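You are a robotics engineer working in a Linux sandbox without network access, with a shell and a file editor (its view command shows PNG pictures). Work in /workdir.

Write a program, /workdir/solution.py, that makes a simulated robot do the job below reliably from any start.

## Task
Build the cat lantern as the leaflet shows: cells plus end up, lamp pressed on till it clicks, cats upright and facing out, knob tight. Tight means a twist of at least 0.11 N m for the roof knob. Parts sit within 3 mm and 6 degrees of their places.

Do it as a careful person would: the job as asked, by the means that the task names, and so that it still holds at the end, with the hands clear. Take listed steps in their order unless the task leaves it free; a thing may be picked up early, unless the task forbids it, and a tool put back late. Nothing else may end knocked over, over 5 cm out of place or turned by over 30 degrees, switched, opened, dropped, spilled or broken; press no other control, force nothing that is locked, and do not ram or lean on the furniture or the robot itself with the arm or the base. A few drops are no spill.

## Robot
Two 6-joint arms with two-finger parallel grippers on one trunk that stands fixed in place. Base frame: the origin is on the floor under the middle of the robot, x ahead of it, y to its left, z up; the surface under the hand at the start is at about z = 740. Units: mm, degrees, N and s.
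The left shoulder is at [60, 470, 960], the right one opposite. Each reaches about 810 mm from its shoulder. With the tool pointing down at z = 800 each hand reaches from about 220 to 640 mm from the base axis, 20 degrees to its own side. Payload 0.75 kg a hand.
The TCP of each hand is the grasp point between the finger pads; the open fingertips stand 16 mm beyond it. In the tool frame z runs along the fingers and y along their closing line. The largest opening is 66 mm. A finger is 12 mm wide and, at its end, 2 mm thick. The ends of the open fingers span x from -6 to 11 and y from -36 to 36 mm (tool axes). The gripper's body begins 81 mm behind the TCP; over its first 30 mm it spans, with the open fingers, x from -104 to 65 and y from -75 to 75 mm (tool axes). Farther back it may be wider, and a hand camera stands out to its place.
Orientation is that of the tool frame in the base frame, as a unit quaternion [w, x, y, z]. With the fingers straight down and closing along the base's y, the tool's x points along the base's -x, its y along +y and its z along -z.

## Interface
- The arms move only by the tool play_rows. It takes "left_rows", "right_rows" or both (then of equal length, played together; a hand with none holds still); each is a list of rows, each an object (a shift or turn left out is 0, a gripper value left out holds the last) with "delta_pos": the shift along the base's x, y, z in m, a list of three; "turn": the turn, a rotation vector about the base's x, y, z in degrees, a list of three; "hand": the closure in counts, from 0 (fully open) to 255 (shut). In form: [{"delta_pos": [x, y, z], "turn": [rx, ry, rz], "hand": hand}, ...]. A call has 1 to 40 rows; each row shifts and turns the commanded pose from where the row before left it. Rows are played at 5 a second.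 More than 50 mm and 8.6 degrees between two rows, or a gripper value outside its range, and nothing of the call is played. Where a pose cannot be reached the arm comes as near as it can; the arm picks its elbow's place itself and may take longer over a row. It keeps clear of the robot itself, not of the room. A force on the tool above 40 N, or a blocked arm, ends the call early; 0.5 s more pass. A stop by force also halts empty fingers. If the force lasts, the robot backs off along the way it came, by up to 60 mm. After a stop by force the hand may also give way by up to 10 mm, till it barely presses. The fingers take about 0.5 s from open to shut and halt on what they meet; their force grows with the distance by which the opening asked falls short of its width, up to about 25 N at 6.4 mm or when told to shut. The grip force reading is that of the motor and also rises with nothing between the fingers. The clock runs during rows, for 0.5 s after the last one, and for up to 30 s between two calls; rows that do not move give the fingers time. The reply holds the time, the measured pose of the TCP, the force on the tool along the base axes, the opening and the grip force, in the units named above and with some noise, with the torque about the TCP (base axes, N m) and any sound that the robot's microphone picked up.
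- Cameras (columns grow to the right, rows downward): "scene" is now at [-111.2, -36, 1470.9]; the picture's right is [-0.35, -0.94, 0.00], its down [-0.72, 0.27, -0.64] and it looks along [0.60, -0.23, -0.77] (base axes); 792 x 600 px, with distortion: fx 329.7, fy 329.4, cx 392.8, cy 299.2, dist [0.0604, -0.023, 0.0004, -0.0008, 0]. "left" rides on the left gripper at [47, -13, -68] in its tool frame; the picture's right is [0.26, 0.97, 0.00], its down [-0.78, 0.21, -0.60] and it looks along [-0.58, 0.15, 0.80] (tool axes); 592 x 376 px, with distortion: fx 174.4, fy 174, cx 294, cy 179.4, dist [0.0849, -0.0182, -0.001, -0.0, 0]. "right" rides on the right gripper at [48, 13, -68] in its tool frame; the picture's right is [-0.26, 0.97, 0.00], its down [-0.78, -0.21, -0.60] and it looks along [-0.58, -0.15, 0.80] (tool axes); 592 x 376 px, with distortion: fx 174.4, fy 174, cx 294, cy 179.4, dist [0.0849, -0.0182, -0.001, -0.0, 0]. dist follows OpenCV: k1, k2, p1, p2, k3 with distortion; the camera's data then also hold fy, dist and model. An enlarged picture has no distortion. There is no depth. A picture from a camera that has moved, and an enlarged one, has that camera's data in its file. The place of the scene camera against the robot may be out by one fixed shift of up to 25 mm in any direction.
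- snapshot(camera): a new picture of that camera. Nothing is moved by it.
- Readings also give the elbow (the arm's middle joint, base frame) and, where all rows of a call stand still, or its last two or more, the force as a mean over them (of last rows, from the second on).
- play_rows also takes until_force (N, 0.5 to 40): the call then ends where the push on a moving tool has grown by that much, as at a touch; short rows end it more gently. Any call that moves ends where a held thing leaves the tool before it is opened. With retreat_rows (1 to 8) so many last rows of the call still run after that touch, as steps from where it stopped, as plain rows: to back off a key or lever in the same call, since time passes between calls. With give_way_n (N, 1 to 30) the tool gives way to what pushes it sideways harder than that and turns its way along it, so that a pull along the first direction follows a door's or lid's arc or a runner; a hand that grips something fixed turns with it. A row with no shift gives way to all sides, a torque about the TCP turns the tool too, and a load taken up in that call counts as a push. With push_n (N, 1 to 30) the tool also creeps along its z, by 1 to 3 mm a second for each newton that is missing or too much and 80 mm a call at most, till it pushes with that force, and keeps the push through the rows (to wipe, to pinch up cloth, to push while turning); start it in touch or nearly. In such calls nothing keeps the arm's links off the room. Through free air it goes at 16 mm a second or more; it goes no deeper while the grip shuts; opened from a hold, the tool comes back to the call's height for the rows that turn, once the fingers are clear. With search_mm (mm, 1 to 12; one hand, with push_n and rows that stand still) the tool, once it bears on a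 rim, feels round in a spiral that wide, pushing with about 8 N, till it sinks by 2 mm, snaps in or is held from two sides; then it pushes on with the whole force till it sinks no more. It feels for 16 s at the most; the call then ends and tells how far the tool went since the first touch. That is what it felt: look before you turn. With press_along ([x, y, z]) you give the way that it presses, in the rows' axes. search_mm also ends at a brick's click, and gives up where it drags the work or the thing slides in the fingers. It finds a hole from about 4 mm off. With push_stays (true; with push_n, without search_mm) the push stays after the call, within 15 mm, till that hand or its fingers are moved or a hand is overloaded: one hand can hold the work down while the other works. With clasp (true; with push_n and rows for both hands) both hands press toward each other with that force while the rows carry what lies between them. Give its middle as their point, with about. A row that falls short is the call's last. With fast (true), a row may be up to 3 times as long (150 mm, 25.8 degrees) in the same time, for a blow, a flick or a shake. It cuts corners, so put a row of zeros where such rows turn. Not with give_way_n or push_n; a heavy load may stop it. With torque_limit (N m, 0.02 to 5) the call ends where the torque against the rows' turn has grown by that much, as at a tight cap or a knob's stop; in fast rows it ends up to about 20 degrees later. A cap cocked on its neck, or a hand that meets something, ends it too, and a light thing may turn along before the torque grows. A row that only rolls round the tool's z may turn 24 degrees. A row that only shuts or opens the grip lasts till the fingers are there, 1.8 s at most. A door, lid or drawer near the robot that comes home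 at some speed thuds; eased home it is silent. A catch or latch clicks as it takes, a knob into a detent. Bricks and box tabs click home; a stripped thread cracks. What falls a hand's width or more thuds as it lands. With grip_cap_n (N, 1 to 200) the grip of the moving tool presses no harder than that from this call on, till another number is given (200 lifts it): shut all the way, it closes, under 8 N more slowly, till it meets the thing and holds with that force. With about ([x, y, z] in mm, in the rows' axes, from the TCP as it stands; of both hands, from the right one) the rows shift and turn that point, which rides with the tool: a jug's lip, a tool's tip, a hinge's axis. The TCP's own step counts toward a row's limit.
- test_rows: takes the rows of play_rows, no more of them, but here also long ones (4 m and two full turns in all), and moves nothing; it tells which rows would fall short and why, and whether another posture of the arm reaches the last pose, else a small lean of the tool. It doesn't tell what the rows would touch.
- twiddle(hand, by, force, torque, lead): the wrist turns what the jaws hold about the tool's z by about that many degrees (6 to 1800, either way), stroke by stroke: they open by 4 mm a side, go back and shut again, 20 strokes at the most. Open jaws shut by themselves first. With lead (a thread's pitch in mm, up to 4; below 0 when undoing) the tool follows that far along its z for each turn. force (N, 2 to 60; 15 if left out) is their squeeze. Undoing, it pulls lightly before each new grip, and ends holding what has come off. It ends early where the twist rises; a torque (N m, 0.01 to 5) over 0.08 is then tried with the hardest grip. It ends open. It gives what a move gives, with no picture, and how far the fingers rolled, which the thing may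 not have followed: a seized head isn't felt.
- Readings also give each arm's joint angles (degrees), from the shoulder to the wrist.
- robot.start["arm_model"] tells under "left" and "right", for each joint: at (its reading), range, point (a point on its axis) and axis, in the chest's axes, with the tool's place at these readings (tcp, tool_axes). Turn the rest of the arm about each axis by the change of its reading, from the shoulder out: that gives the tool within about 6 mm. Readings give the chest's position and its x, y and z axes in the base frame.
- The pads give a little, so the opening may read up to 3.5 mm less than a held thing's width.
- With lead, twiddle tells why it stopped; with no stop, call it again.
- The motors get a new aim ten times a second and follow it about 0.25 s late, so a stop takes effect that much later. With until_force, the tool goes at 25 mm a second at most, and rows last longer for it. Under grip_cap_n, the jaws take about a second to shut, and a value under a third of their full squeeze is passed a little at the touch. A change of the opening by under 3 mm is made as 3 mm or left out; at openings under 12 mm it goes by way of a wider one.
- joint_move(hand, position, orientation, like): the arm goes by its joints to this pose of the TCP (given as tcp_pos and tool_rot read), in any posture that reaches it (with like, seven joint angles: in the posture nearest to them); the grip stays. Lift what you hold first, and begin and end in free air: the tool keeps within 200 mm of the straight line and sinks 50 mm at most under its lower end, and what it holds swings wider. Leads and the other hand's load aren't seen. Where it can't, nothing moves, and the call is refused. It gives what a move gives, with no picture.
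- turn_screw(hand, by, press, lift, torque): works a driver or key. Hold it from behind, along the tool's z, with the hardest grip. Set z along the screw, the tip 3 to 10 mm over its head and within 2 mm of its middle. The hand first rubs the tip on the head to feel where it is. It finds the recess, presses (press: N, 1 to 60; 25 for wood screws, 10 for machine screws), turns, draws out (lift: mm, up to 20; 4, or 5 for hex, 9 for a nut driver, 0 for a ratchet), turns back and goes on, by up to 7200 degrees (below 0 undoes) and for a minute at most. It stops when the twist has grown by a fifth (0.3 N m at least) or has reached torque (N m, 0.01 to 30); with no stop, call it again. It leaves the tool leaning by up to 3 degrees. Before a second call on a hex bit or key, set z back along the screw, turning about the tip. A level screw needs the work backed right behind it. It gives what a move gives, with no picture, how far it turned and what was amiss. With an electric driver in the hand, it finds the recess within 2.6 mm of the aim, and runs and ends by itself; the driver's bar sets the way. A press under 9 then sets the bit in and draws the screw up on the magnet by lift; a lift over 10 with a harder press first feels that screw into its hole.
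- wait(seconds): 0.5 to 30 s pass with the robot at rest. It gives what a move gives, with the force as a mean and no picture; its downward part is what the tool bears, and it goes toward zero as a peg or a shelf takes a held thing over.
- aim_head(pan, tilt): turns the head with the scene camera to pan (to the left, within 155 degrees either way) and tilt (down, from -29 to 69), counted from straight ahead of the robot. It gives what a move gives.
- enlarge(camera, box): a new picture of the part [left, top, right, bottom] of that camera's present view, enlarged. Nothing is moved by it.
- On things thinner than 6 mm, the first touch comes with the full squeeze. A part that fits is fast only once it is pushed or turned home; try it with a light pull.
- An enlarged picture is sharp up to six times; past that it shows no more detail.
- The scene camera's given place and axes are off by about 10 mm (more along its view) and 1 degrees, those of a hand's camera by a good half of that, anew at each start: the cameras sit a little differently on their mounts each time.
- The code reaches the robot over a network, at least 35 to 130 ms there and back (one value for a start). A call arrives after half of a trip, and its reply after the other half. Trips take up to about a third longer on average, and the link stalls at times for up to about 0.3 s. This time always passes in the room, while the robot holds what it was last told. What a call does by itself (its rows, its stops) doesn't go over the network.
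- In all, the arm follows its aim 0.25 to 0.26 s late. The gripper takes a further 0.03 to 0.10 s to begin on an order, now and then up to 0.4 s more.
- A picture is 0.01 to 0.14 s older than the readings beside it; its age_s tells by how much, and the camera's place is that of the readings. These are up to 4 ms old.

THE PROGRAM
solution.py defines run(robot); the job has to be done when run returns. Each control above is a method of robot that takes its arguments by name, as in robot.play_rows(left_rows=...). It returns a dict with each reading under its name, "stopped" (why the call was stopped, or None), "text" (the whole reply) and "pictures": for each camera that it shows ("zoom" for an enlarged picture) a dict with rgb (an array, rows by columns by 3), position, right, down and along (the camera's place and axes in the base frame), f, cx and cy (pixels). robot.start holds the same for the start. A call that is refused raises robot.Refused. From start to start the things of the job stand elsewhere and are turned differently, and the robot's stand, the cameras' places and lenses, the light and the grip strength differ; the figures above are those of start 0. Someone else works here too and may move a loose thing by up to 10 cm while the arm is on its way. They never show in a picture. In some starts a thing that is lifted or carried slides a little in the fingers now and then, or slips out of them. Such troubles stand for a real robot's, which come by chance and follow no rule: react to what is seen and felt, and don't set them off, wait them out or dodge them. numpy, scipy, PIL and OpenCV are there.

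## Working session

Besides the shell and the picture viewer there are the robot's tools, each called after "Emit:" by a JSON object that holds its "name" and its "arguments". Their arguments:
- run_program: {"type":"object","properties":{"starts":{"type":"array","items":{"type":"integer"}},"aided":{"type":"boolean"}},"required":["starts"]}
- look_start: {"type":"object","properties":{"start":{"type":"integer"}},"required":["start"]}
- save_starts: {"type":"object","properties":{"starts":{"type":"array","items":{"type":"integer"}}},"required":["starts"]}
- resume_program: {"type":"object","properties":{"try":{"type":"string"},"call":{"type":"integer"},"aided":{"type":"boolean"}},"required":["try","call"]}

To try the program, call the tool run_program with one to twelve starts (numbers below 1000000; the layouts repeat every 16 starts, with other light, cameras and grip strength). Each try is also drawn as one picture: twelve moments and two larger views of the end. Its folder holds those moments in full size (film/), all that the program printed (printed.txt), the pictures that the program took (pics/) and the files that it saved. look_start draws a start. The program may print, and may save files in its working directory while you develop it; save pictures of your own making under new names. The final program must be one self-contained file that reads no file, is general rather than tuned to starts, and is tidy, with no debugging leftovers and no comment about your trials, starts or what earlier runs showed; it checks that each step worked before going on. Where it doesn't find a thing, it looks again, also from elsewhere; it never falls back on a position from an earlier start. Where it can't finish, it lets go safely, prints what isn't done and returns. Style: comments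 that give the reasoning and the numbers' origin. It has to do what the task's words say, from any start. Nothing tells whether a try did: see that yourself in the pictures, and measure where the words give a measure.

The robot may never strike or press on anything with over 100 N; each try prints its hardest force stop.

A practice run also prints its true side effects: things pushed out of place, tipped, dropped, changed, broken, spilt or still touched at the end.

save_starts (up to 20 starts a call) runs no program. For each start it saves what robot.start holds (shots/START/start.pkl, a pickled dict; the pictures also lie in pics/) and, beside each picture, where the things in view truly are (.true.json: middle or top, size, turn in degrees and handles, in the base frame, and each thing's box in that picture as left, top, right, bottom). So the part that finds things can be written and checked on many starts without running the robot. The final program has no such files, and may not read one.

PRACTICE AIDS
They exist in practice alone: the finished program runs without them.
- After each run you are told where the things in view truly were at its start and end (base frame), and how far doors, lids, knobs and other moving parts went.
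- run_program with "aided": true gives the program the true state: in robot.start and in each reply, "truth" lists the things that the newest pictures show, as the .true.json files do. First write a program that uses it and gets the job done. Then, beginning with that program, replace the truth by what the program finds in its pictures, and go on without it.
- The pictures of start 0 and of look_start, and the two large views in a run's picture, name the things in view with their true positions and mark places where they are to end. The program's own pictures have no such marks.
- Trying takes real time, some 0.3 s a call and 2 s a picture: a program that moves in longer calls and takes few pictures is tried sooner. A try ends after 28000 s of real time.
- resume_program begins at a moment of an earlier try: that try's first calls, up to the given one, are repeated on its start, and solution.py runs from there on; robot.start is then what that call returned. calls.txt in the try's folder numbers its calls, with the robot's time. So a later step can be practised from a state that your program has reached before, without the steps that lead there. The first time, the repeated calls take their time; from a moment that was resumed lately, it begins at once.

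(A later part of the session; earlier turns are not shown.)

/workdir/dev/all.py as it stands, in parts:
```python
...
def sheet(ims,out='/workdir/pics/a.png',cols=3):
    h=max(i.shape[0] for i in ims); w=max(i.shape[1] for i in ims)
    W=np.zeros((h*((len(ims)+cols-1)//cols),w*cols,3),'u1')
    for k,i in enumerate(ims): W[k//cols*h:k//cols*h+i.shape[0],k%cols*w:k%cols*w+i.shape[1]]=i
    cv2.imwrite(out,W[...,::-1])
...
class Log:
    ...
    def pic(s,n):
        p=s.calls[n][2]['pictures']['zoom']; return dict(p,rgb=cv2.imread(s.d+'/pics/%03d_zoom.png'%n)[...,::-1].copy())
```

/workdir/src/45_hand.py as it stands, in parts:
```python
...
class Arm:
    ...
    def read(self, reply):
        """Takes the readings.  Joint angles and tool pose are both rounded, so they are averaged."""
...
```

```bash
cd /workdir && cat build.py dev/harness.py dev/all.py dev/bund.py dev/x1.py dev/b8.py ov.py mont.py show_truth.py
```

```text
import glob,sys,re
# build.py            -> final solution.py
# build.py dev [file] -> with the logging harness (and an experiment that redefines run)
src='\n\n'.join(open(f).read() for f in sorted(glob.glob('/workdir/src/*.py')))
if len(sys.argv)>1:
    src=re.sub(r'(?m)^(\s*)#dbg ',r'\1',src)
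    for f in sys.argv[2:]: src+='\n'+open(f).read()
    src+=open('/workdir/dev/harness.py').read()
else:
    src=re.sub(r'(?m)^\s*#dbg .*\n','',src)
compile(src,'solution.py','exec')
open('/workdir/solution.py','w').write(src); print(len(src.split('\n')),'lines')

# ---- dev harness (not part of the final program)
import pickle, time, builtins, traceback, sys
np.set_printoptions(precision=2,suppress=True,linewidth=200)
_OUT=[]; _LOG=[]; _STATE={'t':0,'n':0,'pic':0}
def dbg(*a):
    _OUT.append('%6.1f #%d '%(_STATE['t'],_STATE['n'])+' '.join(('%.2f'%x if isinstance(x,(float,np.floating)) else str(x)) for x in a))
    with open('out.txt','a') as f: f.write(_OUT[-1]+'\n')
def overlay(v,things,others=(),title=''):
    im=v.rgb.astype('u1').copy()
    if things:
        o=Outline(v,list(things),list(others),most=1500); ok=o.agreement()
        for q,a in zip(o.pixels,ok): cv2.circle(im,tuple(np.round(q*8).astype(int)),5,(0,255,0) if a else (255,0,255),-1,cv2.LINE_AA,3)
    cv2.putText(im,title,(3,14),0,.5,(0,255,255),1)
    return im
def keep(v,things,others=(),title=''):
    _STATE['pic']+=1
    cv2.imwrite('o%04d_%d.jpg'%(_STATE['n'],_STATE['pic']),overlay(v,things,others,'#%d %s'%(_STATE['n'],title))[...,::-1],[1,88])
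class Spy:
    def __init__(s,r): s._r=r; s.start=r.start; s.Refused=r.Refused; _LOG.append(('start',{},r.start))
    def __getattr__(s,n):
        f=getattr(s._r,n)
        def g(**k):
            r=f(**k); _STATE['n']+=1; _STATE['t']=r.get('t',_STATE['t'])
            c={a:b for a,b in r.items() if a!='pictures'}
            c['pictures']={a:{x:y for x,y in p.items() if x!='rgb'} for a,p in r.get('pictures',{}).items()}
            _LOG.append((n,k,c))
            extra=[x for x in r['text'].split('\n') if x.split(':')[0] not in r and 'joints allow' not in x and x.strip()]
            if n not in('enlarge','snapshot') and(r.get('stopped') or extra): dbg('   reply',n,r.get('stopped'),extra)
            return r
        return g
_run=run
def run(robot):
    t=time.time(); c=time.process_time()
    try: _run(Spy(robot))
    except Exception: dbg(traceback.format_exc())
    finally:
        pickle.dump(_LOG,open('log.pkl','wb'))
        dbg('END real %.0f cpu %.0f'%(time.time()-t,time.process_time()-c))
        builtins.print('\n'.join(x[:200] for x in _OUT[-3:]))
import glob,pickle,time,json,sys,os
for _f in sorted(glob.glob('/workdir/src/*.py')): exec(compile(open(_f).read(),_f,'exec'))
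np.set_printoptions(precision=2,suppress=True,linewidth=200)
def load(run):
    L=pickle.load(open(f'/workdir/runs/{run}/log.pkl','rb'))
    for l in L:
        if 'pic' in l and l['pic']['rgb'].ndim<3: l['pic']['rgb']=cv2.imdecode(l['pic']['rgb'],1)
    return L
def static():
    return [Frame(at(),shape=BOARD),Frame(at(),shape=BASE),Frame(at(*FRAME_REST),shape=FRAME)]+[Frame(at(*p,1,-90),shape=POST) for p in POST_HOLDERS]+[Frame(at(*p,.3)@pose(R=turn(Y*2.3)),shape=PANEL) for p in PANEL_RACKS]
def overlay(v,things,others=(),sc=1,title=''):
    im=cv2.resize(v.rgb.astype('u1'),None,fx=sc,fy=sc,interpolation=cv2.INTER_CUBIC)
    o=Outline(v,list(things),list(others),most=3000); ok=o.agreement()
    for q,a in zip(o.pixels,ok):
        cv2.circle(im,tuple(np.round(((q+.5)*sc-.5)*8).astype(int)),6,(0,255,0) if a else (255,0,255),-1,cv2.LINE_AA,3)
    cv2.putText(im,title,(3,14),0,.5,(0,255,255),1)
    return im
def sheet(ims,out='/workdir/pics/a.png',cols=3):
    h=max(i.shape[0] for i in ims); w=max(i.shape[1] for i in ims)
    W=np.zeros((h*((len(ims)+cols-1)//cols),w*cols,3),'u1')
    for k,i in enumerate(ims): W[k//cols*h:k//cols*h+i.shape[0],k%cols*w:k%cols*w+i.shape[1]]=i
    cv2.imwrite(out,W[...,::-1])
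class Fake:
    def __init__(s,n): s.start=pickle.load(open(f'/workdir/shots/{n}/start.pkl','rb'))
POST00={0:(382,42),1:(482,-8),2:(482,42),3:(432,92),4:(482,42),5:(382,-58),6:(482,-8),7:(432,-108),8:(432,42),9:(382,-58),10:(382,92),11:(432,-8),12:(432,92),13:(432,-8),14:(482,-58),15:(432,92)}
def origin(n): return np.array([POST00[n%16][0]+8,POST00[n%16][1]-122,754.])
def rundir(run):
    return (glob.glob(f'/workdir/keep/{run}*')+glob.glob(f'/workdir/runs/{run}*'))[0]
class Log:
    def __init__(s,run):
        s.d=rundir(run); s.all=pickle.load(open(s.d+'/log.pkl','rb')); s.start=s.all[0][2]
        s.calls=[l for l in s.all if l[0]!='note']; s.notes=[l[1] for l in s.all if l[0]=='note']
    def pic(s,n):
        p=s.calls[n][2]['pictures']['zoom']; return dict(p,rgb=cv2.imread(s.d+'/pics/%03d_zoom.png'%n)[...,::-1].copy())
from all import *
exec(open('/workdir/dev/bundle.py').read().split('\n',1)[1].replace('np.diag(np.r_[np.ones(len(names))/sig**2,np.concatenate([1/np.diag(c.cov) for c in cams]),4.])','np.diag(np.r_[np.ones(len(names))/sig**2,np.concatenate([1/np.diag(c.cov) for c in cams]+[[]]),4.])').replace('(o.motion(cams)*o.normal[...,None]).sum(1)','(o.motion(cams)*o.normal[...,None]).sum(1) if cams else np.zeros((len(p0),0))'))
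def mk(shape,T):
    f=Frame(T,shape=shape); f.points=sprinkled(shape,5); return f
def note(tag,v,b):
    _LOG.append(('note',dict(tag=tag,n=_STATE['n'],cam=v.camera.place(),tools=[a.tool.T for a in b.arms],widths=[a.width for a in b.arms],parts=[p.place() for p in b.parts]),{}))
def run(robot):
    b=Bench(robot)
    b.parts=[mk(FRAME,at(*FRAME_REST))]+[mk(POST,at(*p,1,-90)) for p in POST_HOLDERS]+[mk(PANEL,at(*p,.3)@pose(R=turn(Y*2.3))) for p in PANEL_RACKS]
    b.find_board()
    lamp,knob,dif,roof,c1,c2,c3=loose=[mk(LAMP,at(-140.2,343.7)),mk(KNOB,at(-33.1,-147.5)),mk(DIFFUSER,at(-125.7,-18.8)),mk(ROOF,at(-52,-336.5,0,31.3)),mk(CELL,at(-103,91.1)),mk(CELL,at(-106,238.8)),mk(CELL,at(-41,347))]
    R,Lf=b.arms
    for a in b.arms: b.calibrate(a); dbg(a.errors); b.rest(a)
    b.parts+=loose
    def around(p,r): return carry(p.place(),p.shape.middle+np.r_[np.eye(3),-np.eye(3)]*r)
    jobs=[('knob',knob,R,[0,0,12.5],45,0,27),('dif',dif,R,[0,0,9],45,0,27),('roof',roof,R,[0,0,42],1.3,0,27),('frame',b.parts[0],R,[-46.8,0,5.5],90,0,10),
          ('lamp',lamp,Lf,[0,0,7],-30,0,47),('cell',c1,Lf,[0,0,38],-60,0,14),('post',b.parts[1],Lf,[0,0,72],-60,0,17),('panel',b.parts[8],Lf,[0,0,58],-90,0,3)]
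    for name,p,a,pt,az,tilt,w in jobs:
      try:
        o=b.other(a); c=carry(p.T,pt)
        if name in('knob','dif','roof','lamp','cell'):
            out=bearing(c-a.stand[:3,3])
            for aside,tl in((40,45),(-40,40)):
                Rm=pointing(out+aside,tl); T=pose(c-Rm[:,2]*(75 if name!='roof' else 110),Rm)
                if room_in_joints(a.joints(T))>0 and b.room().takes_hand(T[None],a.side,66,(10,10,15))[0]:
                    b.travel(a,a.joints(T)); v=b.look(a,around(p,p.shape.radius*1.1)); note(name+'_rest',v,b)
        Rm=pointing(az,tilt); G=pose(c-Rm@PINCH,Rm); pre=G@at(z=-45)
        a.grip(min(66,w+18)); b.travel(a,a.joints(pre)); b.settle(a,pre,within=.6,tries=2)
        v=b.look(a,around(p,p.shape.radius*1.1)); note(name+'_pre',v,b)
        T0=p.T; p.cov=spread((2,2,.3),(.2,.2,3)); r=fit([v],[p],[p],b.solids()); dbg(name,'fit',r[:2],change_of(T0,p.T)); keep(v,[p],b.solids(),name)
        c=carry(p.T,pt); G=pose(c-Rm@PINCH,Rm)
        a.slide(G@at(z=-6)); b.settle(a,G,within=.5,tries=3)
        r=a.grip(0); dbg('gripped',name,a.width,r[a.side+'_finger_force'],change_of(G,a.tool.T))
        G=a.tool.T; p.attach(a.tool)
        a.slide(shifted(G,Z*25),8); a.slide(shifted(G,Z*60)); dbg('lifted',a.width)
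        v=b.look(a,around(p,p.shape.radius*1.1)); note(name+'_held',v,b); keep(v,[p],b.solids(),name)
        v=b.look(None,around(p,40)); note(name+'_held',v,b); keep(v,[p],b.solids(),name)
        mid=np.array([-60,30,290.]); s=-a.sign
        for roll in (0,-70*s):
            Rm=pointing(90*s,80,roll); b.travel(a,a.joints(pose(mid-Y*s*20,Rm)))
            if roll==0:
                far=np.abs(carry(p.T,p.points)[:,2]).max()
                Ro=pointing(-90*s,85,0); b.travel(o,o.joints(pose(mid+Y*s*(far+45)+Z*(5-far*.2)-X*(47 if name=='frame' else 0),Ro)))
            v=b.look(None,around(p,40)); note(name+'_air',v,b); keep(v,[p],b.solids(),name)
            v=b.look(o,around(p,p.shape.radius*1.1)); note(name+'_air',v,b); keep(v,[p],b.solids(),name)
            v=b.look(a,around(p,p.shape.radius*1.1)); note(name+'_air',v,b)
        b.rest(o)
        b.travel(a,a.joints(shifted(G,Z*45)))
        hover=18 if name in('post','panel') else 5
        a.slide(shifted(G,Z*hover)); b.settle(a,shifted(G,Z*hover),within=.4,tries=4)
        a.slide(G,4); dbg('down',change_of(G,a.tool.T),a.force)
        a.grip(min(66,w+18)); p.attach(None); a.slide(a.tool.T@at(z=-50))
        v=b.look(a,around(p,p.shape.radius*1.1)); keep(v,[p],b.solids(),name+' back')
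        if name=='frame': b.rest(a)
      except Trouble as e: dbg('TROUBLE',name,e); 
      if p.parent: return
from all import *
L=Log('007'); print([(n['tag'],n['n'],L.calls[n['n']][1]['camera'][0]) for n in L.notes])
def crop(n,k=2.2):
    im=L.pic(n)['rgb']; h,w=im.shape[:2]
    if w>700: im=cv2.resize(im[h//2-85:h//2+85,w//2-135:w//2+135],(592,376),interpolation=cv2.INTER_CUBIC)
    im=(255*(im/255.)**.75).astype('u1'); cv2.putText(im,str(n),(3,14),0,.5,(0,255,255),1); return im
sheet([crop(n) for n in(27,29,45,50,61,78,171,184,189,252,253,257,258,287,121)],cols=3)
import sys,glob,cv2,numpy as np
# ov.py run out cols scale first last [step] : sheet of overlay pictures by call number
run,out,cols,sc,a,b=sys.argv[1],sys.argv[2],int(sys.argv[3]),float(sys.argv[4]),int(sys.argv[5]),int(sys.argv[6])
d=glob.glob('/workdir/runs/'+run+'*')[0]
fs=sorted(glob.glob(d+'/o[0-9]*_*.jpg'),key=lambda f:[int(x) for x in f.split('/')[-1][1:-4].split('_')])
fs=[f for f in fs if a<=int(f.split('/')[-1][1:5])<=b]
W=int(592*sc);H=int(400*sc); S=np.zeros((H*((len(fs)+cols-1)//cols),W*cols,3),'u1')
for k,f in enumerate(fs):
    im=cv2.imread(f); s=min(W/im.shape[1],H/im.shape[0]); im=cv2.resize(im,(int(im.shape[1]*s),int(im.shape[0]*s)),interpolation=cv2.INTER_AREA if s<1 else cv2.INTER_CUBIC)
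    S[k//cols*H:k//cols*H+im.shape[0],k%cols*W:k%cols*W+im.shape[1]]=im
cv2.imwrite('/workdir/pics/'+out+'.png',S); print(len(fs))
#!/usr/bin/env python3
"""mont.py out cols scale files..."""
import sys
from PIL import Image, ImageDraw
out=sys.argv[1]; cols=int(sys.argv[2]); sc=float(sys.argv[3]); fs=sys.argv[4:]
ims=[Image.open(f).convert('RGB') for f in fs]
ims=[i.resize((int(i.width*sc),int(i.height*sc)),Image.LANCZOS) for i in ims]
w=max(i.width for i in ims); h=max(i.height for i in ims)
rows=(len(ims)+cols-1)//cols
W=Image.new('RGB',(w*cols,h*rows))
for k,i in enumerate(ims):
    ImageDraw.Draw(i).text((3,3),fs[k].split('/')[-1],fill=(0,255,0))
    W.paste(i,((k%cols)*w,(k//cols)*h))
W.save(out)
import json,sys,pickle
for s in range(16):
    seen={}
    for c in ['scene','right','left']:
        d=json.load(open(f'shots/{s}/pics/000_{c}.true.json'))
        for t in d['things']:
            seen[(t['name'],tuple(t.get('centre',t.get('top',[]))))]=t
    st=pickle.load(open(f'shots/{s}/start.pkl','rb'))
    print('==',s,st['left_tcp_pos'],st['right_tcp_pos'],st.get('head pan, tilt'), st.get('chest position'))
    for k,t in sorted(seen.items()):
        print('  ',{a:b for a,b in t.items() if a!='box'})
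```

View /workdir/start0/pics/000_scene.png

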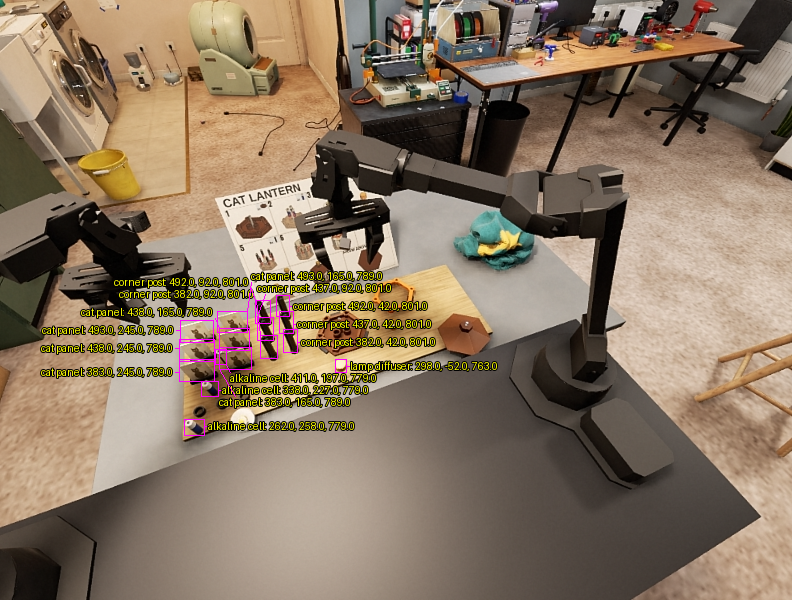

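```bash
cd /workdir/dev && cat bundle.py && cat > b8.py <<'E'
from all import *
L=Log('007')
def crop(n,k=2.2):
    im=L.pic(n)['rgb']; h,w=im.shape[:2]
    if w>700: im=cv2.resize(im[h//2-85:h//2+85,w//2-135:w//2+135],(592,376),interpolation=cv2.INTER_CUBIC)
    im=(255*(im/255.)**.75).astype('u1'); cv2.putText(im,str(n),(3,14),0,.5,(0,255,255),1); return im
ns=[int(a) for a in sys.argv[1:]]
sheet([crop(n) for n in ns],cols=3)
E
python b8.py 28 30 33 41 45 46 47 50 51
```

```text
from pm import *
def attach(o):
    # edge index and fraction of each sample
    o.ei=np.zeros(len(o.points),int); o.et=np.zeros(len(o.points))
    for k,t in enumerate(o.things):
        m=np.flatnonzero(o.owner==k)
        if not len(m): continue
        q=carry(inv(t.place())@o.view.camera.place(),o.points[m]); e=t.shape.edges
        d=e[:,1]-e[:,0]; s=np.clip(((q[:,None]-e[:,0])*d).sum(2)/np.maximum((d*d).sum(1),1e-9),0,1)
        j=np.argmin(norm(q[:,None]-e[:,0]-s[...,None]*d,axis=2),1)
        o.ei[m]=j; o.et[m]=s[np.arange(len(m)),j]
def pix(o,things):
    W=np.zeros((len(o.points),3))
    for k,t in enumerate(things):
        m=o.owner==k
        if m.any():
            e=t.shape.edges[o.ei[m]]; W[m]=carry(t.place(),e[:,0]+o.et[m,None]*(e[:,1]-e[:,0]))
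    return o.view.project(W)
def bundle(views,cams,make,P,names,reaches=(8,8,6,5,4,3,3),sig=2.,others=lambda v:[],most=1500):
    # make(P) -> list of things, or function view -> list of things
    for reach in reaches:
        def get(S,v): return S(v) if callable(S) else S
        S=make(P); Sd=[make({**P,n:P[n]+.02}) for n in names]
        Js=[];offs=[];ws=[];ns=[]
        for v in views:
            o=Outline(v,get(S,v),others(v),most=most)
            if len(o.pixels)<5: continue
            attach(o); p0=pix(o,get(S,v))
            Jp=np.array([((pix(o,get(s,v))-p0)*o.normal).sum(1)/.02 for s in Sd]).T.reshape(len(p0),-1)
            g=v.read(v.gx,o.pixels[:,None])[:,0].sum(1)*o.normal[:,0]+v.read(v.gy,o.pixels[:,None])[:,0].sum(1)*o.normal[:,1]
            Js.append(np.c_[Jp,(o.motion(cams)*o.normal[...,None]).sum(1),np.sign(g)])
            a,b=o.candidates(reach); offs.append(a); ws.append(b); ns.append(o.noise)
        J=np.concatenate(Js); off=np.concatenate(offs); w=np.concatenate(ws); noise=np.concatenate(ns)[:,None]
        pri=np.diag(np.r_[np.ones(len(names))/sig**2,np.concatenate([1/np.diag(c.cov) for c in cams]),4.])
        step=np.zeros(len(pri))
        for slack in np.geomspace(reach/2,reach/8,12):
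            miss=off-(J@step)[:,None]; like=w*np.exp(-.5*miss**2/(slack**2+noise**2))
            sh=like/(like.sum(1,keepdims=True)+.1)/noise**2/8
            I=pri+(J*sh.sum(1)[:,None]).T@J; step=np.linalg.solve(I,J.T@(sh*off).sum(1))
        for k,n in enumerate(names): P[n]+=step[k]
        for k,c in enumerate(cams): c.T=nudged(c.T,step[len(names)+6*k:][:6])
        miss=np.abs(off-(J@step)[:,None]); ok=((w>0)&(miss<1)).any(1)
        print('reach',reach,'agree %.3f'%ok.mean(),'bias %.2f'%step[-1])
    sd=np.sqrt(np.diag(np.linalg.inv(I)))
    print(' '.join('%s=%.2f(%.2f)'%(n,P[n],s) for n,s in zip(names,sd)))[ WARN:0@0.268] global loadsave.cpp:275 findDecoder imread_('/workdir/keep/007_start10/pics/030_zoom.png'): can't open/read file: check file path/integrity
Traceback (most recent call last):
  File "/workdir/dev/b8.py", line 8, in <module>
    sheet([crop(n) for n in ns],cols=3)
           ~~~~^^^
  File "/workdir/dev/b8.py", line 4, in crop
    im=L.pic(n)['rgb']; h,w=im.shape[:2]
       ~~~~~^^^
  File "/workdir/dev/all.py", line 34, in pic
    p=s.calls[n][2]['pictures']['zoom']; return dict(p,rgb=cv2.imread(s.d+'/pics/%03d_zoom.png'%n)[...,::-1].copy())
                                                           ~~~~~~~~~~~~~~~~~~~~~~~~~~~~~~~~~~~~~~~^^^^^^^^^^
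TypeError: 'NoneType' object is not subscriptable
```

View /workdir/pics/a.png

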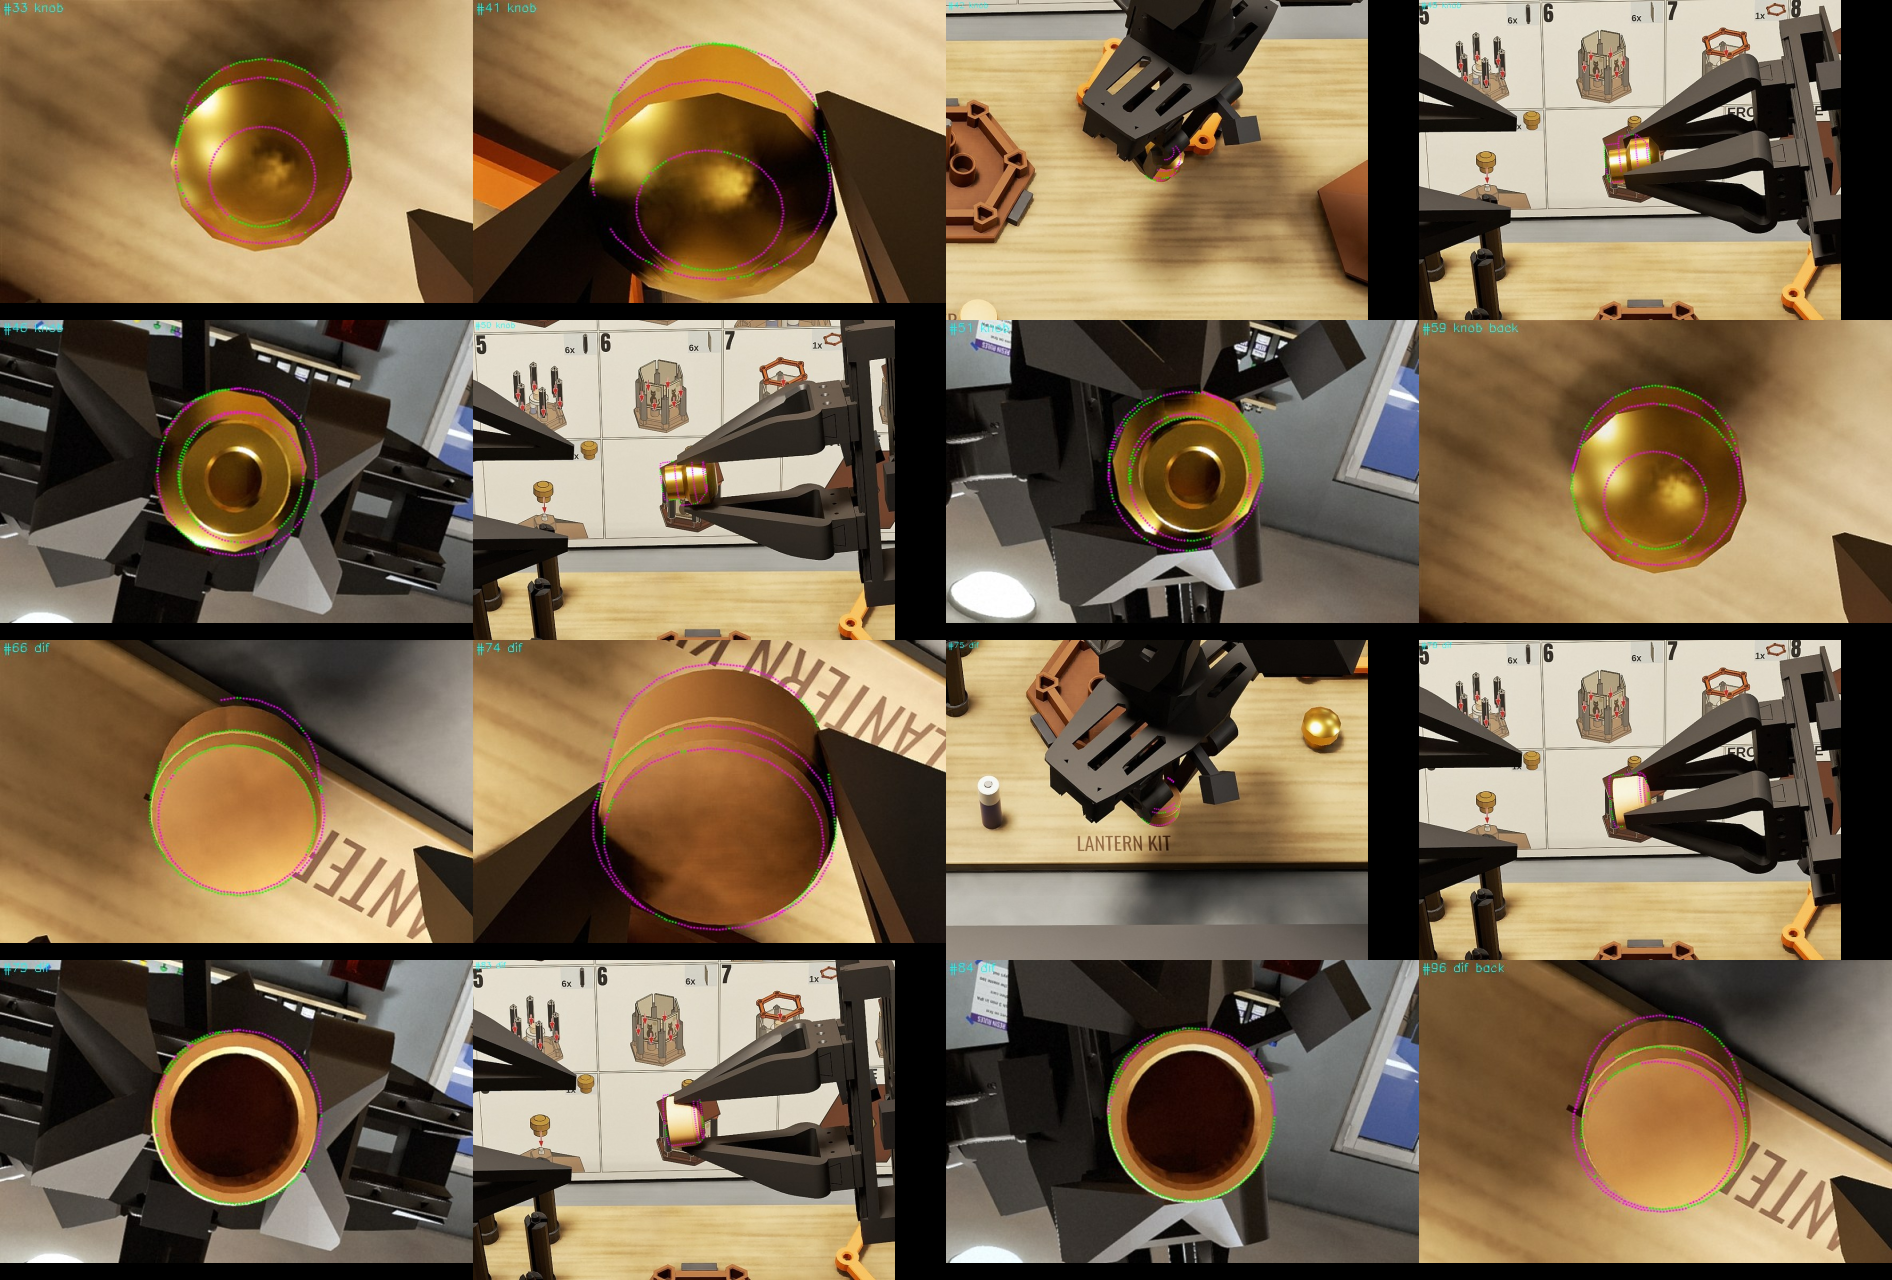

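```bash
cd /workdir && ls keep/007_start10/pics | head -30; ls keep/007_start10/pics | wc -l; head -40 keep/007_start10/calls.txt; ls keep/007_start10 | head -20
```

```text
000_left.json
000_left.png
000_right.json
000_right.png
000_scene.json
000_scene.png
005_zoom.json
005_zoom.png
008_zoom.json
008_zoom.png
010_zoom.json
010_zoom.png
013_zoom.json
013_zoom.png
016_zoom.json
016_zoom.png
018_zoom.json
018_zoom.png
022_zoom.json
022_zoom.png
025_zoom.json
025_zoom.png
028_zoom.json
028_zoom.png
031_zoom.json
031_zoom.png
034_zoom.json
034_zoom.png
038_zoom.json
038_zoom.png
200
1 4.6 s play_rows
2 7.2 s play_rows
3 8.4 s aim_head
4 8.5 s enlarge
5 13.9 s play_rows
6 14.0 s enlarge
7 18.9 s play_rows
8 19.0 s enlarge
9 23.6 s play_rows
10 23.7 s enlarge
11 29.6 s play_rows
12 29.6 s enlarge
13 33.9 s play_rows
14 34.0 s enlarge
15 40.2 s play_rows
16 44.8 s play_rows
17 44.9 s enlarge
18 49.9 s play_rows
19 50.0 s enlarge
20 57.5 s play_rows
21 57.6 s enlarge
22 64.4 s play_rows
23 64.5 s enlarge
24 70.8 s play_rows
25 70.9 s enlarge
26 75.5 s play_rows
27 81.5 s play_rows
28 81.6 s enlarge
29 88.3 s play_rows
30 88.4 s enlarge
31 89.4 s play_rows
32 93.3 s play_rows
33 93.4 s enlarge
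34 95.5 s play_rows
35 97.0 s play_rows
36 98.4 s play_rows
37 99.8 s play_rows
38 100.8 s play_rows
39 102.8 s play_rows
40 104.6 s play_rows
calls.txt
film
film.png
log.pkl
o0006_1.jpg
o0008_2.jpg
o0010_3.jpg
o0012_4.jpg
o0014_5.jpg
o0017_6.jpg
o0019_7.jpg
o0021_8.jpg
o0023_9.jpg
o0025_10.jpg
o0033_11.jpg
o0041_12.jpg
o0042_13.jpg
o0045_14.jpg
o0046_15.jpg
o0050_16.jpg
```

```bash
cd /workdir/dev && python - <<'E'
import re
s=open('all.py').read()
s=s.replace("""        p=s.calls[n][2]['pictures']['zoom']; return dict(p,rgb=cv2.imread(s.d+'/pics/%03d_zoom.png'%n)[...,::-1].copy())""",
"""        k=sum(c[0]=='enlarge' for c in s.calls[:n]); f=sorted(glob.glob(s.d+'/pics/*_zoom.png'),key=lambda f:int(f.split('/')[-1].split('_')[0]))[k]
        p=s.calls[n][2]['pictures']['zoom']; return dict(p,rgb=cv2.imread(f)[...,::-1].copy())""")
open('all.py','w').write(s)
E
python b8.py 28 30 45 50 61 78 174 184 185 186 189 204 221 222 252
```

```text
(no output)
```

View /workdir/pics/a.png

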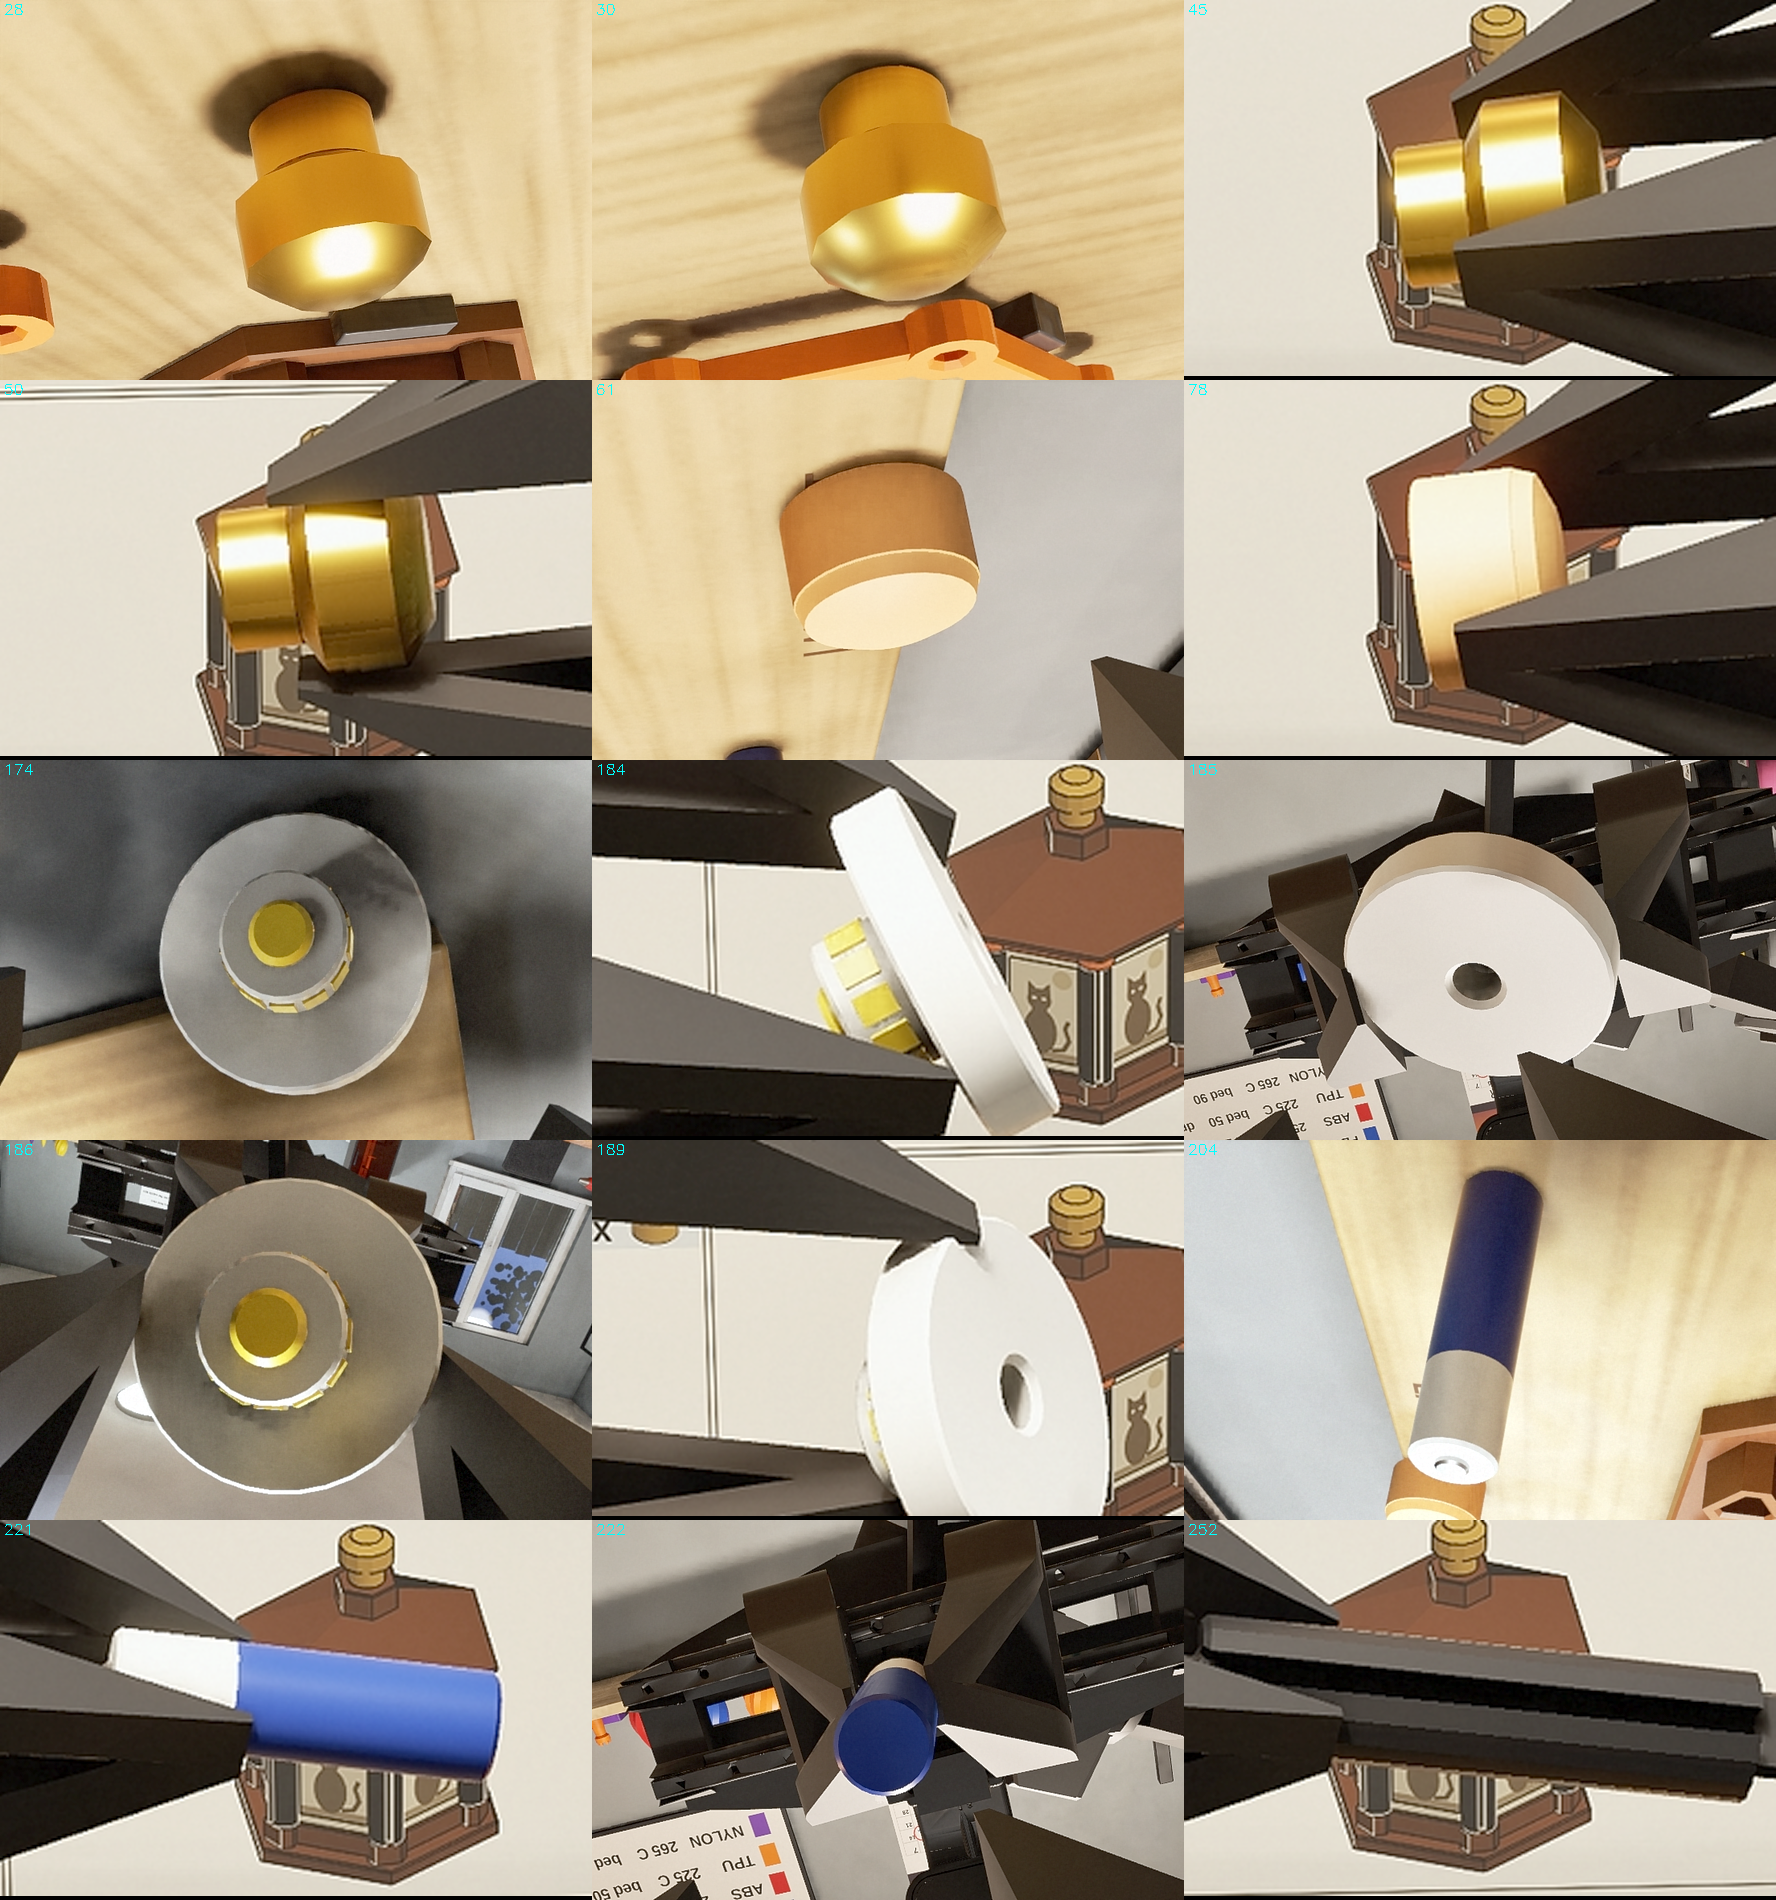

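```bash
cd /workdir/dev && python - <<'E'
from all import *
L=Log('007')
def crop(n):
    im=L.pic(n)['rgb']; h,w=im.shape[:2]
    if w>700: im=cv2.resize(im[h//2-188:h//2+188,w//2-296:w//2+296],(592,376),interpolation=cv2.INTER_CUBIC)
    im=(255*(im/255.)**.7).astype('u1'); cv2.putText(im,str(n),(3,14),0,.5,(0,255,255),1); return im
sheet([crop(n) for n in(98,100,105,112,116,117,121,122,139,149,150,253,257,258,287)],cols=3)
E
```

```text
(no output)
```

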